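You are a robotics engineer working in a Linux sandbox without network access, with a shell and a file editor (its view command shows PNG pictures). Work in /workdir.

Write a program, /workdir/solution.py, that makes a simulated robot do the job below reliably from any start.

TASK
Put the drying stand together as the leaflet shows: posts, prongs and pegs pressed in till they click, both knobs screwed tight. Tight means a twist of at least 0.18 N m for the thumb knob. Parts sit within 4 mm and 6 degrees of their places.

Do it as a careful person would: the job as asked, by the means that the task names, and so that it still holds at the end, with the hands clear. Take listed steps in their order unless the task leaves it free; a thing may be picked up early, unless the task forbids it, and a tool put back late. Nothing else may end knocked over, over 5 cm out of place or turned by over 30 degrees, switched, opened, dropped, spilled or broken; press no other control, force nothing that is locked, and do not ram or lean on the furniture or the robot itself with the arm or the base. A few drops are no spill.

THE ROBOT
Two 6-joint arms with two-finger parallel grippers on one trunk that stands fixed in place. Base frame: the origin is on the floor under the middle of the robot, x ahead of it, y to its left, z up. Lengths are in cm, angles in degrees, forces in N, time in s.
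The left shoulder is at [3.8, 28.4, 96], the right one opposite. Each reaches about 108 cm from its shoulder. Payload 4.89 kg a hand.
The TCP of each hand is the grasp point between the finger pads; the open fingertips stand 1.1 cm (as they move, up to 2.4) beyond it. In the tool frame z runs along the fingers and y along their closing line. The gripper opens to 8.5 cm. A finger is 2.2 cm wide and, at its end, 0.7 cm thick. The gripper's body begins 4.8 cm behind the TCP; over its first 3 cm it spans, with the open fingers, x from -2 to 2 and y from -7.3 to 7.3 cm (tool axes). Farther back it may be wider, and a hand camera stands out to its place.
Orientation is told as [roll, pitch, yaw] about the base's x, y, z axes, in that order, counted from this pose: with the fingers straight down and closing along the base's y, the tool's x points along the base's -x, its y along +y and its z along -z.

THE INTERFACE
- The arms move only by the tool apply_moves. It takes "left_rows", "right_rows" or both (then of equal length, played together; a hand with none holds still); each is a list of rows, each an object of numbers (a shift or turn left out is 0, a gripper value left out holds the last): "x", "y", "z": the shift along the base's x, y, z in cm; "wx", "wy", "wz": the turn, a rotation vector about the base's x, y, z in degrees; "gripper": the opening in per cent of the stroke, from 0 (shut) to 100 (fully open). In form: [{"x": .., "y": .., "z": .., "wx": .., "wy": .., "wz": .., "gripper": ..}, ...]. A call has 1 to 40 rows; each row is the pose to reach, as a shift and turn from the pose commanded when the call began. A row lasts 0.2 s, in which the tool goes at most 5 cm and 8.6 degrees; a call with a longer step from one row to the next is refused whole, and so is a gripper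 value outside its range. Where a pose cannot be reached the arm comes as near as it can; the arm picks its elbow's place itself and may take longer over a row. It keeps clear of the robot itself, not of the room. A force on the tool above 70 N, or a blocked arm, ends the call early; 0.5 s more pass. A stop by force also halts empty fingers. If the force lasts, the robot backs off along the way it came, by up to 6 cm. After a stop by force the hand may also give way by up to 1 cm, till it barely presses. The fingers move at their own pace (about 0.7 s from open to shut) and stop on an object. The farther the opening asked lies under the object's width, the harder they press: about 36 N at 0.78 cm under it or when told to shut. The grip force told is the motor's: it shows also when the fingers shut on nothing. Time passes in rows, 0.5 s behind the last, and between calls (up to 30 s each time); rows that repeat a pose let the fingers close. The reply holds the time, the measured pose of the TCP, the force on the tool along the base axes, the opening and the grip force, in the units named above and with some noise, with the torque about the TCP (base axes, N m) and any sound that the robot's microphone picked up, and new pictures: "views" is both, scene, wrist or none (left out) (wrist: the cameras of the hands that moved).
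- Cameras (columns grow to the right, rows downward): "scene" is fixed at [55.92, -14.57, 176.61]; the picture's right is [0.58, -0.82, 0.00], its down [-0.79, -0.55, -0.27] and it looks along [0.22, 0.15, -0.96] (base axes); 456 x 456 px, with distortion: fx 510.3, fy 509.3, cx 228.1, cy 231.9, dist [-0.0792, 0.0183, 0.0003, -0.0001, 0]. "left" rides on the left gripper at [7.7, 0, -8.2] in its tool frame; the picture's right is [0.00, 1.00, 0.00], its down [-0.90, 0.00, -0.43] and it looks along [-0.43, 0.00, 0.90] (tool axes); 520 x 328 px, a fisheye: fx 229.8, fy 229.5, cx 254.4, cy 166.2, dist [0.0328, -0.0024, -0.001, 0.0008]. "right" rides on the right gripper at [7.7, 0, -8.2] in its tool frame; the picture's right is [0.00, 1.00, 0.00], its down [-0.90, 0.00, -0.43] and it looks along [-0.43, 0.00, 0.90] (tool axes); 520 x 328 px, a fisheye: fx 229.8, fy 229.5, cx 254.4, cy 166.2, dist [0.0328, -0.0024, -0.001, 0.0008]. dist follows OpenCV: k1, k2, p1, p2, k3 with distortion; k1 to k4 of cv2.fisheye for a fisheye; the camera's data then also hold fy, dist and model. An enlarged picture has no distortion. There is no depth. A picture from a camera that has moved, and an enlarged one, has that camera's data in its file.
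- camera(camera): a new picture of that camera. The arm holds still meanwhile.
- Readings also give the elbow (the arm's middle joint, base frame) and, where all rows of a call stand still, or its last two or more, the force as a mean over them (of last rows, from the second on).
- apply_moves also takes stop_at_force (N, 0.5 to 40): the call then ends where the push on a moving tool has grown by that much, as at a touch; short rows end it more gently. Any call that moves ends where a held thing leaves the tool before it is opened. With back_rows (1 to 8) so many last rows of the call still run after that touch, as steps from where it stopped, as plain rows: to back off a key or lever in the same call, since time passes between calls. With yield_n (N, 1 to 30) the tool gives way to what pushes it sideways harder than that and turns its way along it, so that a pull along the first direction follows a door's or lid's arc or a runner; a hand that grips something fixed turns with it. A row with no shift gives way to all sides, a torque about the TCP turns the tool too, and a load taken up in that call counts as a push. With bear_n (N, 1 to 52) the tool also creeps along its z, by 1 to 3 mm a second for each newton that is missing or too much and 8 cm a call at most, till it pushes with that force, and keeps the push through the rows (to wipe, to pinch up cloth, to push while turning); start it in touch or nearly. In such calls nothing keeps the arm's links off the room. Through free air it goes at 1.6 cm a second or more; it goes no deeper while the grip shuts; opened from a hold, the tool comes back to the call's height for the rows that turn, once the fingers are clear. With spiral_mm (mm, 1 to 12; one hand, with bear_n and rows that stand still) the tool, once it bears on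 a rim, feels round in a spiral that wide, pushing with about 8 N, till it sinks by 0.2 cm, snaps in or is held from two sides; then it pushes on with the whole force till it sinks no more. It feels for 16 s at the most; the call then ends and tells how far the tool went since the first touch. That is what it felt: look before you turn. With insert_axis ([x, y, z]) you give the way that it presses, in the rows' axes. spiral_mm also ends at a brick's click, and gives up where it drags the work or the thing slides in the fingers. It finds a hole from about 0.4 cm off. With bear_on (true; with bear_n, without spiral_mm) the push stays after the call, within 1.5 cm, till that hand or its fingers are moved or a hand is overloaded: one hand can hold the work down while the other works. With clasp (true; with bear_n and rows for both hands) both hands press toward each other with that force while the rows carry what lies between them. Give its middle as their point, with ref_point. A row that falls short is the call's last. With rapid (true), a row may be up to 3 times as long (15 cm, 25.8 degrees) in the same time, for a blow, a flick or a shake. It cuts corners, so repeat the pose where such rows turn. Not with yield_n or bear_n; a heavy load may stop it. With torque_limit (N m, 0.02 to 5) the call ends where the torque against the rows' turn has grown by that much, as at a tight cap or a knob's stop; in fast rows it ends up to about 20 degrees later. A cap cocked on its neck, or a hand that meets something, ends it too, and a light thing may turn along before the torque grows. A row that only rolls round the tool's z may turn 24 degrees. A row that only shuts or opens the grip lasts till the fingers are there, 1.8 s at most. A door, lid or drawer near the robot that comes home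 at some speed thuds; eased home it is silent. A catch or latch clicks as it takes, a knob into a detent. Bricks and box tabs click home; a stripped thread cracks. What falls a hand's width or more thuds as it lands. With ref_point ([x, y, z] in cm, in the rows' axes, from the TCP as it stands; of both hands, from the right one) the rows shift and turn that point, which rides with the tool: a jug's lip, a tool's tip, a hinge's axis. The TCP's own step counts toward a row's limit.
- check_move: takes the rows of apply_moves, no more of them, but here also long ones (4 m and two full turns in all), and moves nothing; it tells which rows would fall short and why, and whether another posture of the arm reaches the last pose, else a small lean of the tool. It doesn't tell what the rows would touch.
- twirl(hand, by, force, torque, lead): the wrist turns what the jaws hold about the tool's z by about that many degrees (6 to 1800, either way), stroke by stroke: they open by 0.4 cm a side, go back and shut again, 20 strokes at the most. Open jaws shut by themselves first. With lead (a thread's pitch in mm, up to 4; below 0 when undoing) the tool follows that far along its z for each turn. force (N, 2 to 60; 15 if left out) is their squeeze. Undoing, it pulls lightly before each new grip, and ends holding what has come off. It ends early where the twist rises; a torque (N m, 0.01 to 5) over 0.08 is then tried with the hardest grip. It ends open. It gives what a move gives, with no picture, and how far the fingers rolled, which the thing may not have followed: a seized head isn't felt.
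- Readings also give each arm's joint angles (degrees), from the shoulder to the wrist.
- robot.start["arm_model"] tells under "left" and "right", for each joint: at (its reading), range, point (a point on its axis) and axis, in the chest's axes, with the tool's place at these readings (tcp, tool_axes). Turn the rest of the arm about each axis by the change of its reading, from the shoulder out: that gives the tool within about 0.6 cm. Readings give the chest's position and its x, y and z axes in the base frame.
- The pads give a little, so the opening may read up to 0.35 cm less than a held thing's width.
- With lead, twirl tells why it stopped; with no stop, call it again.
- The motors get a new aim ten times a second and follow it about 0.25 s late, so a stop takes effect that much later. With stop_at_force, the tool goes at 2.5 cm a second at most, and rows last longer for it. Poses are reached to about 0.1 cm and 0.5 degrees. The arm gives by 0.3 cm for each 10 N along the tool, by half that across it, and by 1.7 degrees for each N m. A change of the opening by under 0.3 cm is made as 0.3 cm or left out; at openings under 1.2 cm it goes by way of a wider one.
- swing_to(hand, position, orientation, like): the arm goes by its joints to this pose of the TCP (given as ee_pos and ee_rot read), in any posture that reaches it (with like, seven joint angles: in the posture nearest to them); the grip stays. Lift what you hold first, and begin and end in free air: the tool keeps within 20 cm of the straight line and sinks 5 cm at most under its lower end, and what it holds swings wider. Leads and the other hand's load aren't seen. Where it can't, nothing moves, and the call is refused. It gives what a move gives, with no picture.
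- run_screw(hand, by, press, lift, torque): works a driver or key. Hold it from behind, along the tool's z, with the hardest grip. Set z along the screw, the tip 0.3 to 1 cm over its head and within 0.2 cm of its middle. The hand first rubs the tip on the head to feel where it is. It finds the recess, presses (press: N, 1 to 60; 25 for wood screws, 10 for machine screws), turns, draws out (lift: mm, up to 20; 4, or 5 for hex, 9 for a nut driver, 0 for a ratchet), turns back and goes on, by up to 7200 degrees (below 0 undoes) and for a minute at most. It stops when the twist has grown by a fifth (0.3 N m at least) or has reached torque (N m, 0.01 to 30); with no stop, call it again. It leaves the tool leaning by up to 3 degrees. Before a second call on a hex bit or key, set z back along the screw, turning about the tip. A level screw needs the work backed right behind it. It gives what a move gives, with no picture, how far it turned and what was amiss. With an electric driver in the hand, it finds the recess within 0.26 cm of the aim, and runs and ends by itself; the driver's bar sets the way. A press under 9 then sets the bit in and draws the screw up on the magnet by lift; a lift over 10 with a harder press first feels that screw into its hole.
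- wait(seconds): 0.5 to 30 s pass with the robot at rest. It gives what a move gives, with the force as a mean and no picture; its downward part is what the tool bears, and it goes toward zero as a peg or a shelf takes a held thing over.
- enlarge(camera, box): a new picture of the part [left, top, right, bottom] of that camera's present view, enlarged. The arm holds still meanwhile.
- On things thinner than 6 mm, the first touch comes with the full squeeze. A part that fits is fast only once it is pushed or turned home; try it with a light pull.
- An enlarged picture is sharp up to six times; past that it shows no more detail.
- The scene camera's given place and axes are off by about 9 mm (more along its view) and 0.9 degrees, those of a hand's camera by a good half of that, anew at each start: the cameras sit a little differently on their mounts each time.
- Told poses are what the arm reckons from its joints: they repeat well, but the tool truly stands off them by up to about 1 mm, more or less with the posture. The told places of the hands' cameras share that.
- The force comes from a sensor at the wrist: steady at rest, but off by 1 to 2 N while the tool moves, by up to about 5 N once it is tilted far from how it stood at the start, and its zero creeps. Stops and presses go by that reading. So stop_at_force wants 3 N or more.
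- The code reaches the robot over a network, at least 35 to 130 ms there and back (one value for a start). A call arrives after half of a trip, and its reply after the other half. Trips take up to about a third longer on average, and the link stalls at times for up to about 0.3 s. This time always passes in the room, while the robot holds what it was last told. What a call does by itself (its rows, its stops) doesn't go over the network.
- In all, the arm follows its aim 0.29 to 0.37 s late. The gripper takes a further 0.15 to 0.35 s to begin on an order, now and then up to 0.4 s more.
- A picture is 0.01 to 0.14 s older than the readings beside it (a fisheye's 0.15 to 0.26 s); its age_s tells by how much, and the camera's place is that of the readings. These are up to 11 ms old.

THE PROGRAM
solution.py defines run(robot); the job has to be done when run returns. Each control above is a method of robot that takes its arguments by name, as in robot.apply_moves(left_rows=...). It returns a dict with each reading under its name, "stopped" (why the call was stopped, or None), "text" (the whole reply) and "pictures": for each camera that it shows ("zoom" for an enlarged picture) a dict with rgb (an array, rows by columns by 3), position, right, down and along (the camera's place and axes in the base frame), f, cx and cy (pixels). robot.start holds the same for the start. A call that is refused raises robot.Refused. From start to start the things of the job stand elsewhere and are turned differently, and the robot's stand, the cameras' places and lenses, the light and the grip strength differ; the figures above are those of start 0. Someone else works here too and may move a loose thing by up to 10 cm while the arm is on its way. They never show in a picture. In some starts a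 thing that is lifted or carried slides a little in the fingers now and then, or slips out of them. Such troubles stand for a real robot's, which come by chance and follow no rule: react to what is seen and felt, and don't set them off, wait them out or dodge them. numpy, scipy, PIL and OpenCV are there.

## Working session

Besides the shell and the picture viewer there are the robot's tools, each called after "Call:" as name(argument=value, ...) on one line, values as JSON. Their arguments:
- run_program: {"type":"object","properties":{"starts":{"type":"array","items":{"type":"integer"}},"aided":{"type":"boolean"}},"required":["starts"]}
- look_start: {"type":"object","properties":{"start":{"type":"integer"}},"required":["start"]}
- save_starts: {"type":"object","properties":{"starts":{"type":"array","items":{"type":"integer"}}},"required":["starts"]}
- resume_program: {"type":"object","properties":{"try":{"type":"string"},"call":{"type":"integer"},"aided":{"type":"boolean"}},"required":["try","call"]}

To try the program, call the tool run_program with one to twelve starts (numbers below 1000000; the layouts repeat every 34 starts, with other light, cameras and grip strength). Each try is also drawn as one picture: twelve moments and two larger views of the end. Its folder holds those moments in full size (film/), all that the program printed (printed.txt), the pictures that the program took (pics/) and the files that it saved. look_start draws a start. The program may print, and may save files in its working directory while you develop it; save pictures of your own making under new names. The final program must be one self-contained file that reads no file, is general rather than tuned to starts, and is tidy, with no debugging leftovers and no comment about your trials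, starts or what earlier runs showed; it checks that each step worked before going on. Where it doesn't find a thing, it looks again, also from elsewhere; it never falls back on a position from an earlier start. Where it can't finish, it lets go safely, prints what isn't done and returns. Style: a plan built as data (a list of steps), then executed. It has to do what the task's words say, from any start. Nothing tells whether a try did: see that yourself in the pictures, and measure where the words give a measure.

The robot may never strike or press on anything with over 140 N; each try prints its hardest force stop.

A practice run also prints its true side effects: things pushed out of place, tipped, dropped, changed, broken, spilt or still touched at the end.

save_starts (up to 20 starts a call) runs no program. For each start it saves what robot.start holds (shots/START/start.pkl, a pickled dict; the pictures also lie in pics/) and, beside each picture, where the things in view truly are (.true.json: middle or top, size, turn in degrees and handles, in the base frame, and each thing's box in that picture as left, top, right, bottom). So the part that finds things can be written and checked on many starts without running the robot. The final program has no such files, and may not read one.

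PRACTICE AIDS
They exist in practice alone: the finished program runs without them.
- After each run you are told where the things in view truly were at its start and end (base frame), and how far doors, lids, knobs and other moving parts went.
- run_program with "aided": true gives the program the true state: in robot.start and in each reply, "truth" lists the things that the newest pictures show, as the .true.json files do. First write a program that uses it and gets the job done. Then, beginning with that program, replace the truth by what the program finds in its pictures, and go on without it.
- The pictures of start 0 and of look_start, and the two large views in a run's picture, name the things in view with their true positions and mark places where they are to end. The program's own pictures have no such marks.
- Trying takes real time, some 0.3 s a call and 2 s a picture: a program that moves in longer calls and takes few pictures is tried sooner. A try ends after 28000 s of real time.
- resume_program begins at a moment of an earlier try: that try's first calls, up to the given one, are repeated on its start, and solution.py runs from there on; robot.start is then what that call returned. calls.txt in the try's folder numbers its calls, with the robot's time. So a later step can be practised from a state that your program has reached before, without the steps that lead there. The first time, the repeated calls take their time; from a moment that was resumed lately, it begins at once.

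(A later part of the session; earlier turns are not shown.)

```bash
cd /workdir; cat src/80_handling.py src/85_fitting.py
```

```text
# ---------------------------------------------------------------------------- taking and leaving

def holds(cell, hand):
    """Whether the fingers are still shut on their part."""
    return abs(cell.body.gap(hand) - cell.held[hand].shape.width) < 0.45


def let_go(cell, hand):
    """Open the fingers and draw them off the part."""
    part = cell.carried(hand)
    cell.body.relax(hand)
    cell.body.grip(hand, opening(part.shape))
    cell.held.pop(hand).grip = None
    cell.body.shift(hand, cell.way_out, step=0.5, stop_at_force=15)
    return part


def reach_for(cell, transfer, visit):
    """Bring the open fingers round a part, after a last look at it and its neighbours."""
    body, hand, part = cell.body, transfer.hand, transfer.part
    part.pose[:3, :3] = (visit.tool @ inverse(transfer.grip))[:3, :3]
    if body.gap(hand) > opening(part.shape) + 0.2:
        body.grip(hand, opening(part.shape))
    cell.travel(hand, shifted(part.pose @ transfer.grip, visit.away))
    cell.way_out = visit.away
    body.grip(hand, opening(part.shape))
    view = body.look(hand)
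    gone = [thing for thing in cell.things
            if thing.is_loose and length(thing.middle - part.middle) < 18
            and thing is not part and is_gone(thing, view, cell.things)]
    turn = 1.5 if part.shape.name == "rail" else 0.1
    if refine({part: sliding(part, 0.3, turn)}, [view], cell.things, FINE)[part] < 0.4:
        gone.append(part)
    if gone:
        cell.forget(*gone)
        raise Trouble(f"the {gone[0].shape.name} is not where it was")
    tool = part.pose @ transfer.grip
    if (body.line(hand, shifted(tool, 0.7 * visit.away), stop_at_force=7)
            or body.line(hand, tool, step=0.45, stop_at_force=7)
            or is_gone(part, body.look(hand), cell.things)):
        body.line(hand, shifted(tool, visit.away))
        cell.forget(part)
        raise Trouble(f"the hand has not got round the {part.shape.name}")


def close_on(cell, transfer):
    """Shut the fingers on the part that they stand round."""
    hand, part = transfer.hand, transfer.part
    cell.body.grip(hand, part.shape.width - 0.6 if part.shape is HOLDER else 0)
    part.grip, cell.held[hand] = transfer.grip, part
    if not holds(cell, hand):
        cell.forget(let_go(cell, hand))
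        raise Trouble(f"the fingers have missed the {part.shape.name}")


def take(cell, transfer):
    """Pick a part up."""
    reach_for(cell, transfer, transfer.pick)
    close_on(cell, transfer)
    cell.taken_from = Goal(transfer.part.pose, LIFT)
    stopped = cell.body.shift(transfer.hand, LIFT * UP, step=0.4, stop_at_force=15)
    if stopped:
        raise Trouble(stopped)
    refit_load(cell, transfer.hand, [cell.body.look(transfer.hand)])


def refit_load(cell, hand, views):
    """Measure how a part lies in the fingers, where it may have slid down or swung."""
    if not holds(cell, hand):
        raise Trouble("the part has slipped out of the fingers")
    part, tool = cell.carried(hand), cell.body.tool(hand)
    others = [thing for thing in cell.things if thing is not part]
    reaches = (0.3, 0.15, 0.1) if len(views) == 1 else (0.3, 0.15, 0.08, 0.05)

    def fitted(frames, shifts, loose, doubt):
        way = Thing(part.shape, search(part.shape, frames, shifts, views, 0.15, [])[0][1], part.grip)
        refine({way: loose}, views, others, reaches)
        return agreement(way, views, others) - doubt, way.pose

    drops = grid((0, 0), (-0.3, 0.8 if part.shape is KNOB else 2.0), 0.1)[:, 1:2] * -UP
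    ways = [fitted([part.pose], np.zeros((1, 3)), (0.1, 0.08, 0.04, 0.2, 0.6, 0.3), 0),
            fitted([part.pose], drops, (0.1, 0.08, 0.3, 0.2, 0.6, 0.3), 0.06)]
    if part.shape is not KNOB:
        hinge = place(part.pose, part.hinge)
        frames = [turned(part.pose, turn * tool[:3, 1], hinge) for turn in np.arange(-30, 31, 2)]
        ways.append(fitted(frames, drops[::2], (0.15, 0.08, 0.3, 0.2, 4, 0.3), 0.1))
    part.pose = max(ways, key=lambda way: way[0])[1]
    part.grip = inverse(part.pose) @ tool


def hover(cell, hand, goal):
    """Bring the held part over its goal and measure it there.

    Gives the visit, the pose that the part is to have at the goal, and a wide and a close view.
    """
    body, part = cell.body, cell.held[hand]
    for _ in range(3):
        planned = part.grip
        visit = goal.visit(hand, part.shape, planned, cell.solids())
        if not visit:
            raise Trouble(f"the {part.shape.name} cannot be brought to its place with this grip")
        cell.travel(hand, shifted(visit.tool, goal.rise * UP))
        cell.way_out = visit.away
        wide = body.look(hand)
        focus = place(cell.carried(hand).pose, (-12 * (part.shape.name == "rail"), 0, 0))
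        corners = np.array(list(itertools.product((-1, 1), (-1, 1), (-1.4, 0.8))))
        views = [wide, body.zoom(hand, wide, focus + corners * (*[0.7 + part.shape.width / 2] * 2, 2))]
        refit_load(cell, hand, views)
        if length(turn_between(planned, part.grip)) < 3 and length((planned - part.grip)[:3, 3]) < 0.6:
            return visit, visit.tool @ inverse(planned), views
    raise Trouble(f"the {part.shape.name} keeps sliding in the fingers")


def square_up(cell, hand, frame):
    """Turn the held part about its foot till it stands as the frame does."""
    for _ in range(3):
        part = cell.carried(hand)
        turn = turn_between(part.pose, frame)
        if not part.shape.symmetry:
            turn -= (turn @ frame[:3, 2]) * frame[:3, 2]
        if length(turn) < (0.15 if part.shape is RAIL else 0.5):
            return
        cell.body.nudge(hand, turn, part.pose[:3, 3])


def lower(cell, hand, point, lowest, force):
    """Lower the held part till it meets this force; gives how high over a point its foot has ended."""
    above = cell.carried(hand).pose[2, 3] - point[2]
    cell.body.shift(hand, (lowest - above) * UP, step=0.13, stop_at_force=force)
    if not holds(cell, hand):
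        raise Trouble("the part has slipped out of the fingers")
    return cell.carried(hand).pose[2, 3] - point[2]


def come_down(cell, hand, point, height, lowest):
    """Bring the held part's foot to a height over a point, then lower it till it touches."""
    for more in (0.9, 0.4):
        cell.body.shift(hand, point + (height + more) * UP - cell.carried(hand).pose[:3, 3],
                        step=0.5, stop_at_force=2 * TOUCH)
    return lower(cell, hand, point, lowest, TOUCH)


def set_down(cell, hand, goal):
    """Put the held part down at a goal and leave it there."""
    _, frame, _ = hover(cell, hand, goal)
    square_up(cell, hand, frame)
    come_down(cell, hand, frame[:3, 3], 1.8, -0.8)
    return let_go(cell, hand)


def lay_out(cell, relay):
    """Move a part to a free spot of the table, and measure it as it lies there."""
    take(cell, relay)
    part = set_down(cell, relay.hand, relay.goal)
    cell.things.remove(part)
    shape = RAIL if part.shape is RAIL_ON_EDGE else part.shape
    rest = resting(shape, TABLE, heading(part.pose), shape.lying * (lean(part.pose) > 55))
    cell.things += confirm_part(cell, Thing(shape, shifted(rest, part.middle * (1, 1, 0)))) or []


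def fetch(cell, step):
    """Get a step's part into a hand that can take it to its place, if need be by way of the table.

    A part that has fallen over goes first, as it may be in the way.
    """
    for hand, part in list(cell.held.items()):
        if part.shape is step.shape and step.goal(cell.base).visit(hand, part.shape, part.grip, cell.solids()):
            return hand
        cell.forget(set_down(cell, hand, cell.taken_from))
    for _ in range(4):
        take_stock(cell, step)
        goal, parts = step.goal(cell.base), [part for part in cell.all(step.shape) if part.is_loose]
        for some in ([part for part in parts if lean(part.pose) > 20], parts):
            direct = [plan_transfer(part, goal, cell.solids(part)) for part in some
                      if part.shape is step.shape and not (part.shape is KNOB and lean(part.pose) > 6)]
            if any(direct):
                transfer = min(filter(None, direct), key=lambda way: way.cost)
                take(cell, transfer)
                return transfer.hand
            relay = next(filter(None, (plan_relay(part, goal, cell.solids(part)) for part in some)), None)
            if relay:
                lay_out(cell, relay)
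                break
        else:
            cell.forget(*parts)
            break
    raise Trouble(f"no way to take the {step.shape.name} to its place")



# ---------------------------------------------------------------------------- fitting the parts

TRIAL_OFFSETS = np.array([(0, 0, 0), (1, 0, 0), (-1, 0, 0), (0, 1, 0), (0, -1, 0), (2, 0, 0), (-2, 0, 0)])
HARDEST_PRESS = 32
LANDING = 0.785
ADVANCE = 0.125 / 360
LAST_STRETCH = 170
TIGHT, HOLD_DOWN = 0.25, 14


def line_up(cell, hand, step):
    """Hover over a step's seat and measure the base from there; gives the visit and the part's goal."""
    base = cell.base
    visit, frame, (wide, close) = hover(cell, hand, step.goal(base))
    seat = inverse(base.pose) @ frame
    if not track_base(cell, [wide]):
        cell.forget(base)
        raise Trouble("the base is not where it was")
    if step.shape in (*RODS, HOLDER):
        refine({base: sliding(base, 0.1, 0.005)}, [close], cell.things, (0.15, 0.08, 0.05))
    cell.follow_base()
    square_up(cell, hand, base.pose @ seat)
    cell.body.tare(hand)
    return visit, base.pose @ seat


def correct_by_touch(cell, hand, excess):
    """Move the held part's model along the camera's line of sight, down by what a touch has shown."""
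    part, tool = cell.carried(hand), cell.body.tool(hand)
    sight = part.pose[:3, 3] - place(tool, CAMERA)
    part.grip = inverse(shifted(part.pose, -excess * sight / sight[2])) @ tool


def lift_out(cell, hand, step, why):
    """Take the held part out of its seat again, and give up this attempt."""
    cell.held[hand].seat = None
    cell.body.shift(hand, (step.rim + 1.5) * UP, step=0.3, stop_at_force=2 * TOUCH)
    raise Trouble(f"the {step.shape.name} {why}")


def insert(cell, hand, step):
    """Lower the held part past the rim of its seat, trying round about in small steps."""
    _, frame = line_up(cell, hand, step)
    part, play = cell.held[hand], 0.045 if step.shape is POST else 0.12
    seen_grip, inside = part.grip, min(step.rim - 0.45, 1.1)
    for trial, offset in enumerate([TRIAL_OFFSETS[0], *TRIAL_OFFSETS]):
        point = place(frame, play * offset)
        height = come_down(cell, hand, point, step.rim, -0.3)
        if step.shape is not RAIL and inside < height < step.rim - 0.15:
            height = lower(cell, hand, point, inside - 0.5, 2 * TOUCH)
        if height < inside:
            part.seat = step.seat
            return
        if trial == 0 and step.shape is not RAIL and abs(height - step.rim) < 0.3:
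            correct_by_touch(cell, hand, height - step.rim)
    part.grip = seen_grip
    lift_out(cell, hand, step, "does not go in")


def leave(cell, part, step):
    """Let go of the rail or the holder, once it is seen to be down all round."""
    for hand in list(cell.held):
        refit_load(cell, hand, [cell.body.look(hand)])
        if lean(part.pose) > 2.5 or abs(part.pose[2, 3] - TABLE - step.height) > 0.45:
            lift_out(cell, hand, step, "has caught on one side")
        let_go(cell, hand)


def reach_seated(cell, part, step):
    """Bring the open fingers of either hand round a part that is in its seat."""
    transfer = plan_transfer(part, step.goal(cell.base), cell.solids(part))
    if not transfer:
        raise Trouble(f"no way to get hold of the {part.shape.name}")
    reach_for(cell, transfer, transfer.leave)
    cell.body.tare(transfer.hand)
    return transfer


def is_fast(body, hand):
    """Whether the held part resists a light pull."""
    body.relax(hand)
    body.bear_more(hand, -6)
    pull = -body.bearing(hand)
    body.bear_more(hand, 6)
    return pull > 2.5


def press(body, hand):
    """Press ever harder, till a catch clicks or the hand sinks; tells whether it has clicked."""
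    start = body.tool(hand)[2, 3]
    for _ in range(16):
        if "snap" in body.heard or body.bearing(hand) > HARDEST_PRESS or body.tool(hand)[2, 3] < start - 1.4:
            break
        body.bear_more(hand, 7 if body.bearing(hand) < 6 else 3.5)
    return "snap" in body.heard


def push_on(cell, part):
    """Push on the top of a part in its seat with the shut fingers, till it clicks or is firmly home."""
    body, expected = cell.body, part.middle
    way = plan_push(place(part.pose, (part.shape.height + 2.2) * UP), cell.solids())
    if not way:
        raise Trouble(f"no way to push on the {part.shape.name}")
    hand, above = way
    body.grip(hand, 0)
    cell.travel(hand, above)
    track_base(cell, [body.look(hand)])
    body.shift(hand, part.middle - expected - 0.8 * UP, step=0.4, stop_at_force=TOUCH)
    body.tare(hand)
    body.heard.discard("snap")
    has_touched = body.shift(hand, -2.2 * UP, step=0.13, stop_at_force=TOUCH)
    is_home = has_touched and (press(body, hand) or body.bearing(hand) > HARDEST_PRESS)
    body.relax(hand)
    body.line(hand, above, step=0.5, stop_at_force=15)
    if not is_home:
        raise Trouble(f"the fingers have slid off the {part.shape.name}")


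def press_home(cell, part, step):
    """Press a post, prong or peg into its hole till it clicks: in the fingers, or else on its top."""
    for hand in list(cell.held):
        press(cell.body, hand)
        let_go(cell, hand)
    cell.follow_base()
    if "snap" not in cell.body.heard:
        push_on(cell, part)


def press_again(cell):
    """Push on every post, prong and peg once more; on a post by way of its knob, if it has one."""
    fitted = [part for part in cell.things if part.seat is not None and part.shape in (*RODS, KNOB)]
    for part in fitted:
        if not any(length((other.seat - part.seat)[:2, 3]) < 1 and other.seat[2, 3] > part.seat[2, 3]
                   for other in fitted):
            push_on(cell, part)


def stroke(body, hand, axis, angle, rate, **options):
    """Turn a hand about a knob's axis: clockwise down the thread, or back; gives how far it got."""
    start = body.aim[hand]
    tools = [shifted(turned(start, -turn * UP, axis), -max(turn, 0) * ADVANCE * UP)
             for turn in angle * eased([0, abs(angle) / rate])]
    if body.play(hand, tools + tools[-1:], pressing=True, **options):
        return (180 - turn_between(start, body.aim[hand])[2] - angle / 2) % 360 - 180 + angle / 2
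    return angle


def start_thread(cell, hand, step):
    """Set the held knob on its stud and turn it till the thread has caught, trying round about."""
    body, knob = cell.body, cell.held[hand]
    visit, frame = line_up(cell, hand, step)
    correct_by_touch(cell, hand, come_down(cell, hand, frame[:3, 3], LANDING, 0.1) - LANDING)
    for offset in TRIAL_OFFSETS:
        axis = place(frame, 0.3 * offset)
        come_down(cell, hand, axis, LANDING, 0.3)
        body.bear(hand, TOUCH)
        gone = stroke(body, hand, axis, 40, 6)
        if is_fast(body, hand):
            gone += stroke(body, hand, axis, min(visit.sweep, 90) - gone, 8)
            knob.seat = shifted(step.seat, (LANDING - gone * ADVANCE) * UP)
            body.grip(hand, opening(KNOB))
            stroke(body, hand, axis, -gone, 8)
            let_go(cell, hand)
            return
        body.shift(hand, 0.7 * UP, step=0.2, stop_at_force=TOUCH)
        stroke(body, hand, axis, -gone, 8)
    lift_out(cell, hand, step, "does not catch its thread")


def twist(body, hand, axis):
    """The torque on a hand about an upright axis."""
    return (body.torque(hand) + np.cross(body.tool(hand)[:3, 3] - axis, body.force(hand)) / 100)[2]


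def tighten(body, hand, axis, sweep, idle):
    """Turn a knob in small steps, holding its post down.

    Gives how far it went, and whether two steps in a row have shown it to be tight.
    """
    body.bear(hand, HOLD_DOWN)
    gone, twists = 0.0, [0.0, 0.0]
    while sweep - gone > 1:
        gone += stroke(body, hand, axis, min(sweep - gone, 8 if twists[-1] < TIGHT / 2 else 3), 4)
        twists.append(twist(body, hand, axis) - idle)
        if min(twists[-2:]) > TIGHT:
            body.pause(hand)
            body.pause(hand)
            return gone, True
    return gone, False


def screw_down(cell, knob, step):
    """Turn a knob on its stud, stroke by stroke, till it is tight."""
    body, transfer = cell.body, reach_seated(cell, knob, step)
    hand, sweep, axis = transfer.hand, transfer.leave.sweep, knob.pose[:3, 3]
    start = shifted(body.aim[hand], -knob.seat[2, 3] * UP)
    left, is_tight, idle = (knob.seat[2, 3] - step.height) / ADVANCE, False, []
    while not is_tight and left > -720:
        idle.append(twist(body, hand, axis))
        close_on(cell, transfer)
        gone = 0.0
        if left > LAST_STRETCH + 20:
            if len(idle) == 1:
                body.bear(hand, TOUCH)
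            gone = stroke(body, hand, axis, min(sweep, left - LAST_STRETCH), 8, torque_limit=TIGHT)
        if gone < sweep - 20:
            more, is_tight = tighten(body, hand, axis, sweep - gone, np.median(idle))
            gone += more
        left -= gone
        knob.seat = shifted(step.seat, max(left, 0) * ADVANCE * UP)
        body.relax(hand)
        body.grip(hand, opening(KNOB))
        stroke(body, hand, axis, -gone, 8)
        body.line(hand, shifted(start, knob.seat[2, 3] * UP))
    let_go(cell, hand)
    if not is_tight:
        cell.forget(knob)
        raise Trouble("the knob does not get tight")
```

```bash
cd /workdir; cat src/90_plan.py src/dev_rec.py src/dev_drop.py; cat tools/build.sh
```

```text
# ---------------------------------------------------------------------------- the job

TRIES = 6


@dataclass
class Step:
    """One part to fit: its place and its foot's height on the base, and how high it meets a rim.

    bring gets the held part into that place; fasten finishes the work on it and lets go.
    """
    name: str
    shape: Shape
    spot: tuple
    height: float
    rim: float
    bring: Callable
    fasten: Callable

    @property
    def seat(self):
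        return pose((*self.spot, self.height))

    def goal(self, base):
        above = 1.6 if self.shape in (RAIL, HOLDER) else 2.3
        return Goal(base.pose @ self.seat, self.rim + above, is_screwed=self.shape is KNOB)


def make_plan():
    """The leaflet's steps, in its order."""
    post_foot, pin_foot = BASE_TOP - SOCKET_DEPTH, BASE_TOP - PIN_LENGTH
    rail_foot = post_foot + POST_HEIGHT
    stages = [(POST, SOCKETS, post_foot, SOCKET_DEPTH, insert, press_home),
              (RAIL, [np.mean(SOCKETS, axis=0)], rail_foot, RAIL_HEIGHT + LANDING, insert, leave),
              (KNOB, SOCKETS, rail_foot + RAIL_HEIGHT, LANDING, start_thread, screw_down),
              (PRONG, PRONG_HOLES, pin_foot, PIN_LENGTH, insert, press_home),
              (PEG, PEG_HOLES, pin_foot, PIN_LENGTH, insert, press_home),
              (HOLDER, [RING], BASE_TOP, RING_HEIGHT, insert, leave)]
    return [Step(f"{shape.name} {number}" if len(spots) > 1 else shape.name, shape, spot, *rest)
            for shape, spots, *rest in stages for number, spot in enumerate(spots, 1)]


def recover(cell):
    """Write off a part that has left the fingers, and let go of one that is in its seat."""
    for hand, part in list(cell.held.items()):
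        cell.body.relax(hand)
        if not holds(cell, hand):
            cell.forget(cell.held.pop(hand))
        elif part.seat is not None:
            let_go(cell, hand)


def attempt(cell, step):
    """Fit one part, and see that it sits."""
    recover(cell)
    take_stock(cell, step)
    cell.body.heard.discard("snap")
    if not cell.in_seat(step):
        step.bring(cell, fetch(cell, step), step)
    part = cell.in_seat(step)
    cell.follow_base()
    step.fasten(cell, part, step)
    part.seat = step.seat
    cell.follow_base()
    nearest = min(HANDS, key=cell.is_parked)
    if not (seen_in_seat(cell, step, [cell.body.look(nearest)], 0.4)
            or seen_in_seat(cell, step, cell.views_of(part.middle, 22, AROUND), 0.4)):
        cell.forget(part)
        raise Trouble(f"the {part.shape.name} does not sit in its place")
    if "pop" in cell.body.heard:
        press_again(cell)
        cell.body.heard.discard("pop")


def clear_away(cell):
    """Put back what a hand still holds, and take both hands out of the way."""
    recover(cell)
    for hand in list(cell.held):
        set_down(cell, hand, cell.taken_from)
    cell.park()


def persist(action, *arguments):
    """Try an action till it works; gives the last trouble if it never does."""
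    for _ in range(TRIES):
        try:
            return action(*arguments)
        except Trouble as trouble:
            last = trouble
    return last


def run(robot):
    cell, plan = Cell(robot), make_plan()
    for hand in HANDS:
        cell.body.grip(hand, opening(POST))
    for index, step in enumerate(plan):
        trouble = persist(attempt, cell, step)
        if trouble:
            print(f"Not done: {', '.join(left.name for left in plan[index:])} ({trouble}).")
            break
    else:
        print("The drying stand is put together.")
    trouble = persist(clear_away, cell)
    if trouble:
        print(f"The hands could not be cleared away: {trouble}.")


# ---- development recorder
import pickle as _pk, time as _tm, traceback as _tb, sys as _sys
class _Rec:
    def __init__(s, robot):
        s._r = robot; s.start = robot.start; s.Refused = robot.Refused; s.n = -1; s.t = 0; s.truth = []
        s._put('start', {}, robot.start)
    def _put(s, name, k, r):
        r = dict(r); r['pictures'] = {c: {**p, 'rgb': cv2.imencode('.jpg', p['rgb'], [1, 98, cv2.IMWRITE_JPEG_SAMPLING_FACTOR, cv2.IMWRITE_JPEG_SAMPLING_FACTOR_444])[1]} for c, p in (r.get('pictures') or {}).items()}
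        with open('rec.pkl', 'wb' if name == 'start' else 'ab') as f: _pk.dump((name, k, r), f)
        s.n += 1; s.t = r.get('time', s.t); s.truth = r.get('truth') if r['pictures'] else s.truth
        if r.get('heard') or (r.get('stopped') and 'as was asked' not in r['stopped']): L('!!', r.get('heard'), r.get('stopped'))
    def __getattr__(s, name):
        def call(**k):
            r = getattr(s._r, name)(**k); s._put(name, k, r); return r
        return call
def _f(x):
    if isinstance(x, Thing): return '%s(%.2f,%.2f,%.2f y%.1f t%.1f)' % (x.shape.name, *x.pose[:3, 3], heading(x.pose), lean(x.pose))
    if isinstance(x, (np.ndarray, list, tuple)): return '[' + ' '.join(map(_f, x)) + ']'
    if isinstance(x, (float, np.floating)): return '%.2f' % x
    return str(x)
def L(*a):
    with open('log.txt', 'a') as f: f.write('%d t%.0f ' % (REC.n, REC.t) + ' '.join(map(_f, a)) + '\n')
def _true(t):
    c = [o for o in REC.truth or [] if o['name'].endswith(t.shape.name)]
    if not c: return ''
    o = min(c, key=lambda o: length(t.middle[:2] - o['centre'][:2])); return 'T%s z%.1f y%d t%d' % (o['centre'], o['foot_top_z'][0], o['yaw'], o['tilt'])
def _wrap(name, after=None, before=None):
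    f = globals()[name]
    def g(*a, **k):
        x = before and before(*a, **k); r = f(*a, **k)
        if after: after(r, x, *a, **k)
        return r
    globals()[name] = g
def _snap(cell, tag):
    st = dict(things=[(next(k for k, v in globals().items() if v is t.shape), t.pose, t.grip, t.seat) for t in cell.things], held={h: cell.things.index(p) for h, p in cell.held.items() if p in cell.things},
              cams={k: (c.mount, c.grey) for k, c in cell.body.cameras.items()}, aim=dict(cell.body.aim), n=REC.n, tag=tag, t=REC.t, tools={h: cell.body.tool(h) for h in HANDS})
    with open('state.pkl', 'ab') as f: _pk.dump(st, f)
_SH = []
_wrap('refine', lambda r, x, *a, **k: _SH.extend(r.values()))
_wrap('attempt', None, lambda cell, step: (L('==', step.name), _snap(cell, step.name)))
_wrap('review', lambda r, x, cell: L(' review', [t.shape.name for t in cell.things]))
_wrap('find', lambda r, x, cell, shape: L('found', r, _true(r), 'q', _SH[-5:]))
_wrap('measure', lambda r, x, part, *a: L(' measure', part, '->', r))
_wrap('plan_transfer', lambda r, t, part, *a: L(' plan', part.shape.name, r and (r.hand, r.cost, 'tilt', lean(r.grip @ TOOL_DOWN), r.grip[:3, 3]), '%.1fs' % (_tm.process_time() - t)), lambda *a: _tm.process_time())
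_wrap('is_gone', lambda r, n, t, *a: len(_SH) > n and _SH[-1] < .4 and L('  gone?', t.shape.name, _SH[-1]), lambda *a: len(_SH))
_AG = []
_wrap('agreement', lambda r, x, *a: _AG.append(r))
_wrap('refit_load', lambda r, g, cell, h, v: L('  load', 'a', [_AG.pop(0) for _ in list(_AG)], 'dfoot', (inverse(g[0] @ inverse(cell.held[h].grip)) )[:3, 3], 'rot', turn_between(np.eye(4), inverse(g[0] @ inverse(cell.held[h].grip))) , cell.held[h], _true(cell.held[h]), 'gap', cell.body.gap(h)), lambda cell, h, v: (_snap(cell, 'load'), (cell.held[h].grip, _SH[-1]))[1])
_wrap('line_up', lambda r, x, cell, h, step: L('  lined', 'q', _SH[-2:], cell.base, 'sweep', r[0].sweep, 'turn', turn_between(cell.carried(h).pose, r[1])))
_wrap('lower', lambda r, x, cell, h, p, lowest, f: L('  down', f, '->', r, 'lat', (cell.carried(h).pose[:3, 3] - p)[:2], 'F', cell.body.force(h) - cell.body.idle[h]))
_wrap('stroke', lambda r, x, b, h, axis, angle, *a, **k: angle > 0 and L('   stroke', angle, r, 'z', b.tool(h)[2, 3], 'F', b.force(h) - b.idle[h], 'tw', twist(b, h, axis), 'gap', b.gap(h)))
_wrap('tighten', lambda r, x, b, h, axis, sweep, idle: L('   tighten', r, 'idle', idle))
_wrap('close_on', lambda r, x, cell, t: t.part.shape is not KNOB and L('  grip', cell.body.readings[t.hand + '_grasp_force'], cell.body.gap(t.hand)))
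_wrap('reach_for', lambda r, x, cell, t, v: L('  reach', t.hand, t.part, _true(t.part), 'q', _SH[-2:], 'sweep', v.sweep))
_wrap('confirm_board', lambda r, x, *a: L('  board', _SH[-16:]))
_wrap('is_fast', lambda r, x, *a: L('  fast', r))
_wrap('seen_in_seat', lambda r, x, cell, step, v, g: L('  sits', r, _SH[-1], r and _true(r), cell.base, _true(cell.base)))
_push = Body.bear_more
def _p(s, h, force):
    r = _push(s, h, force)
    L('   more', force, 'z', s.tool(h)[2, 3], 'F', s.force(h) - s.idle[h])
    return r
Body.bear_more = _p
_ti = Trouble.__init__
def _t(s, *a): _ti(s, *a); L('TROUBLE', *a); _TR.append('%d:%s' % (REC.t, a[0][:50]))
Trouble.__init__ = _t; _TR = []
_run = run; TRIES = 3
def _restore(robot):
    import glob
    for p in sorted(glob.glob('/workdir/runs/*/state.pkl'))[::-1]:
        with open(p, 'rb') as f:
            while True:
                try: st = _pk.load(f)
                except Exception: break
                if abs(st.get('t', -9) - robot.start['time']) < 3 and st['tag'] != 'load' and all(length(np.array(robot.start[h + '_ee_pos']) - st['tools'][h][:3, 3]) < .3 for h in HANDS):
                    cell = Cell(robot); cell.things = [Thing(globals()[n], *r) for n, *r in st['things']]
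                    cell.held = {h: cell.things[i] for h, i in st['held'].items()}; cell.body.aim = st['aim']
                    for k, (m, g) in st['cams'].items(): cell.body.cameras[k].mount, cell.body.cameras[k].grey = m, g
                    cell.scene = cell.body.look('scene') if cell.things else None
                    L('resumed', p, st['n'], st['tag']); return cell, st['tag']
def _resume(robot):
    cell, tag = _restore(robot); plan = make_plan()
    plan = plan[[s.name for s in plan].index(tag):]
    if 'experiment' in globals(): return experiment(cell, plan)
    globals()['Cell'] = lambda r: cell; globals()['make_plan'] = lambda: plan
    _run(robot)
def run(robot):
    global REC
    REC = _Rec(robot); t = _tm.time(), _tm.process_time()
    try: _resume(REC) if robot.start.get('time', 0) > 1 else _run(REC)
    except Exception: L(_tb.format_exc()); print(_tb.format_exc()[-400:])
    print(_TR[:8], 'wall %.0f cpu %.0f' % (_tm.time() - t[0], _tm.process_time() - t[1]))


# ---- development: let parts fall on purpose, and go on after a failed step
_S = {'rng': None, 'doom': None, 'todo': set(), 'step': None}
_send0 = Body.send
def _send(s, hand, rows, **o):
    if _S['doom'] and len(rows) >= 7 and not o and 'gripper' not in rows[0]:
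        k = min(_S['doom'], len(rows) - 3); _S['doom'] = None
        rows = [dict(r, **({'gripper': float(100 * (s.gap(hand) + .7) / STROKE)} if i >= k - 2 else {})) for i, r in enumerate(rows[:k + 4])]
        _send0(s, hand, rows); s.grip(hand, 0); L('DROPPED', _S['step'], k)
        return 'dropped'
    return _send0(s, hand, rows, **o)
Body.send = _send
def _doom(r, x, cell, t):
    if _S['step'] in _S['todo']: _S['todo'].discard(_S['step']); _S['doom'] = int(_S['rng'].integers(6, 12))
_wrap('take', _doom)
_wrap('plan_relay', lambda r, t, part, *a: L(' relay', part, r and (r.hand, r.cost, Thing(part.shape, r.goal.frame)), '%.1fs' % (_tm.process_time() - t)), lambda *a: _tm.process_time())
def _odd():
    return ['%s%s y%d t%d' % (o['name'].split()[-1], o['centre'], o['yaw'], o['tilt']) for o in REC.truth or [] if o['tilt'] > 8 and 'leaflet' not in o['name']]
_wrap('review', lambda r, x, cell: L('  odd', _odd()))
def _run(robot):
    cell, plan = Cell(robot), make_plan(); out = []
    rng = _S['rng'] = np.random.default_rng(int(abs(robot.start['left_ee_pos'][0] * 1000 + robot.start['right_ee_pos'][1] * 10)))
    _S['todo'] = {n for n, p in DROPS.items() if rng.random() < p}
    for hand in HANDS: cell.body.grip(hand, opening(POST))
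    for step in plan:
        if step.shape is KNOB and SKIP_SCREW: step.height += .75; step.fasten = lambda *a: None
        if step.shape in (RAIL, KNOB) and any(o[0] == '!' and o[1:3] in ('po', 'ra') for o in out): continue
        _S['step'] = step.name; d = step.name in _S['todo']; t = REC.t
        trouble = persist(attempt, cell, step)
        out.append('!' * bool(trouble) + step.name[:2] + step.name[-1:] + '*' * d + ':%d' % (REC.t - t))
        if trouble:
            L('FAILED', step.name, trouble); persist(clear_away, cell)
            cell.body.look('scene')
            for o in [o for o in REC.truth or [] if o['name'].endswith(step.shape.name) and o['tilt'] > 8]:
                try: L('  extra', _odd()); cell.views_of(np.array(o['centre']), 22, AROUND)
                except Trouble: pass
            if 'nowhere' in str(trouble): INVENTORY[:] = [(s, c - (s.name in str(trouble))) for s, c in INVENTORY]
    persist(clear_away, cell); print(' '.join(out))
DROPS = {'post 1': .5, 'post 2': .5, 'rail': .4, 'knob 1': .5, 'knob 2': .5, 'prong 1': .4, 'prong 2': .5, 'peg 1': .4, 'peg 2': .5, 'holder': .7}
SKIP_SCREW = True; TRIES = 4
#!/bin/bash
# build.sh [dev|drop]
cd /workdir; cat src/[0-9]*.py > solution.py; [ -n "$1" ] && cat src/dev_rec.py >> solution.py; [ "$1" = drop ] && cat src/dev_drop.py >> solution.py; python -c "import ast;ast.parse(open('/workdir/solution.py').read())"; python -m pyflakes solution.py 2>/dev/null | head; wc -l solution.py
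```

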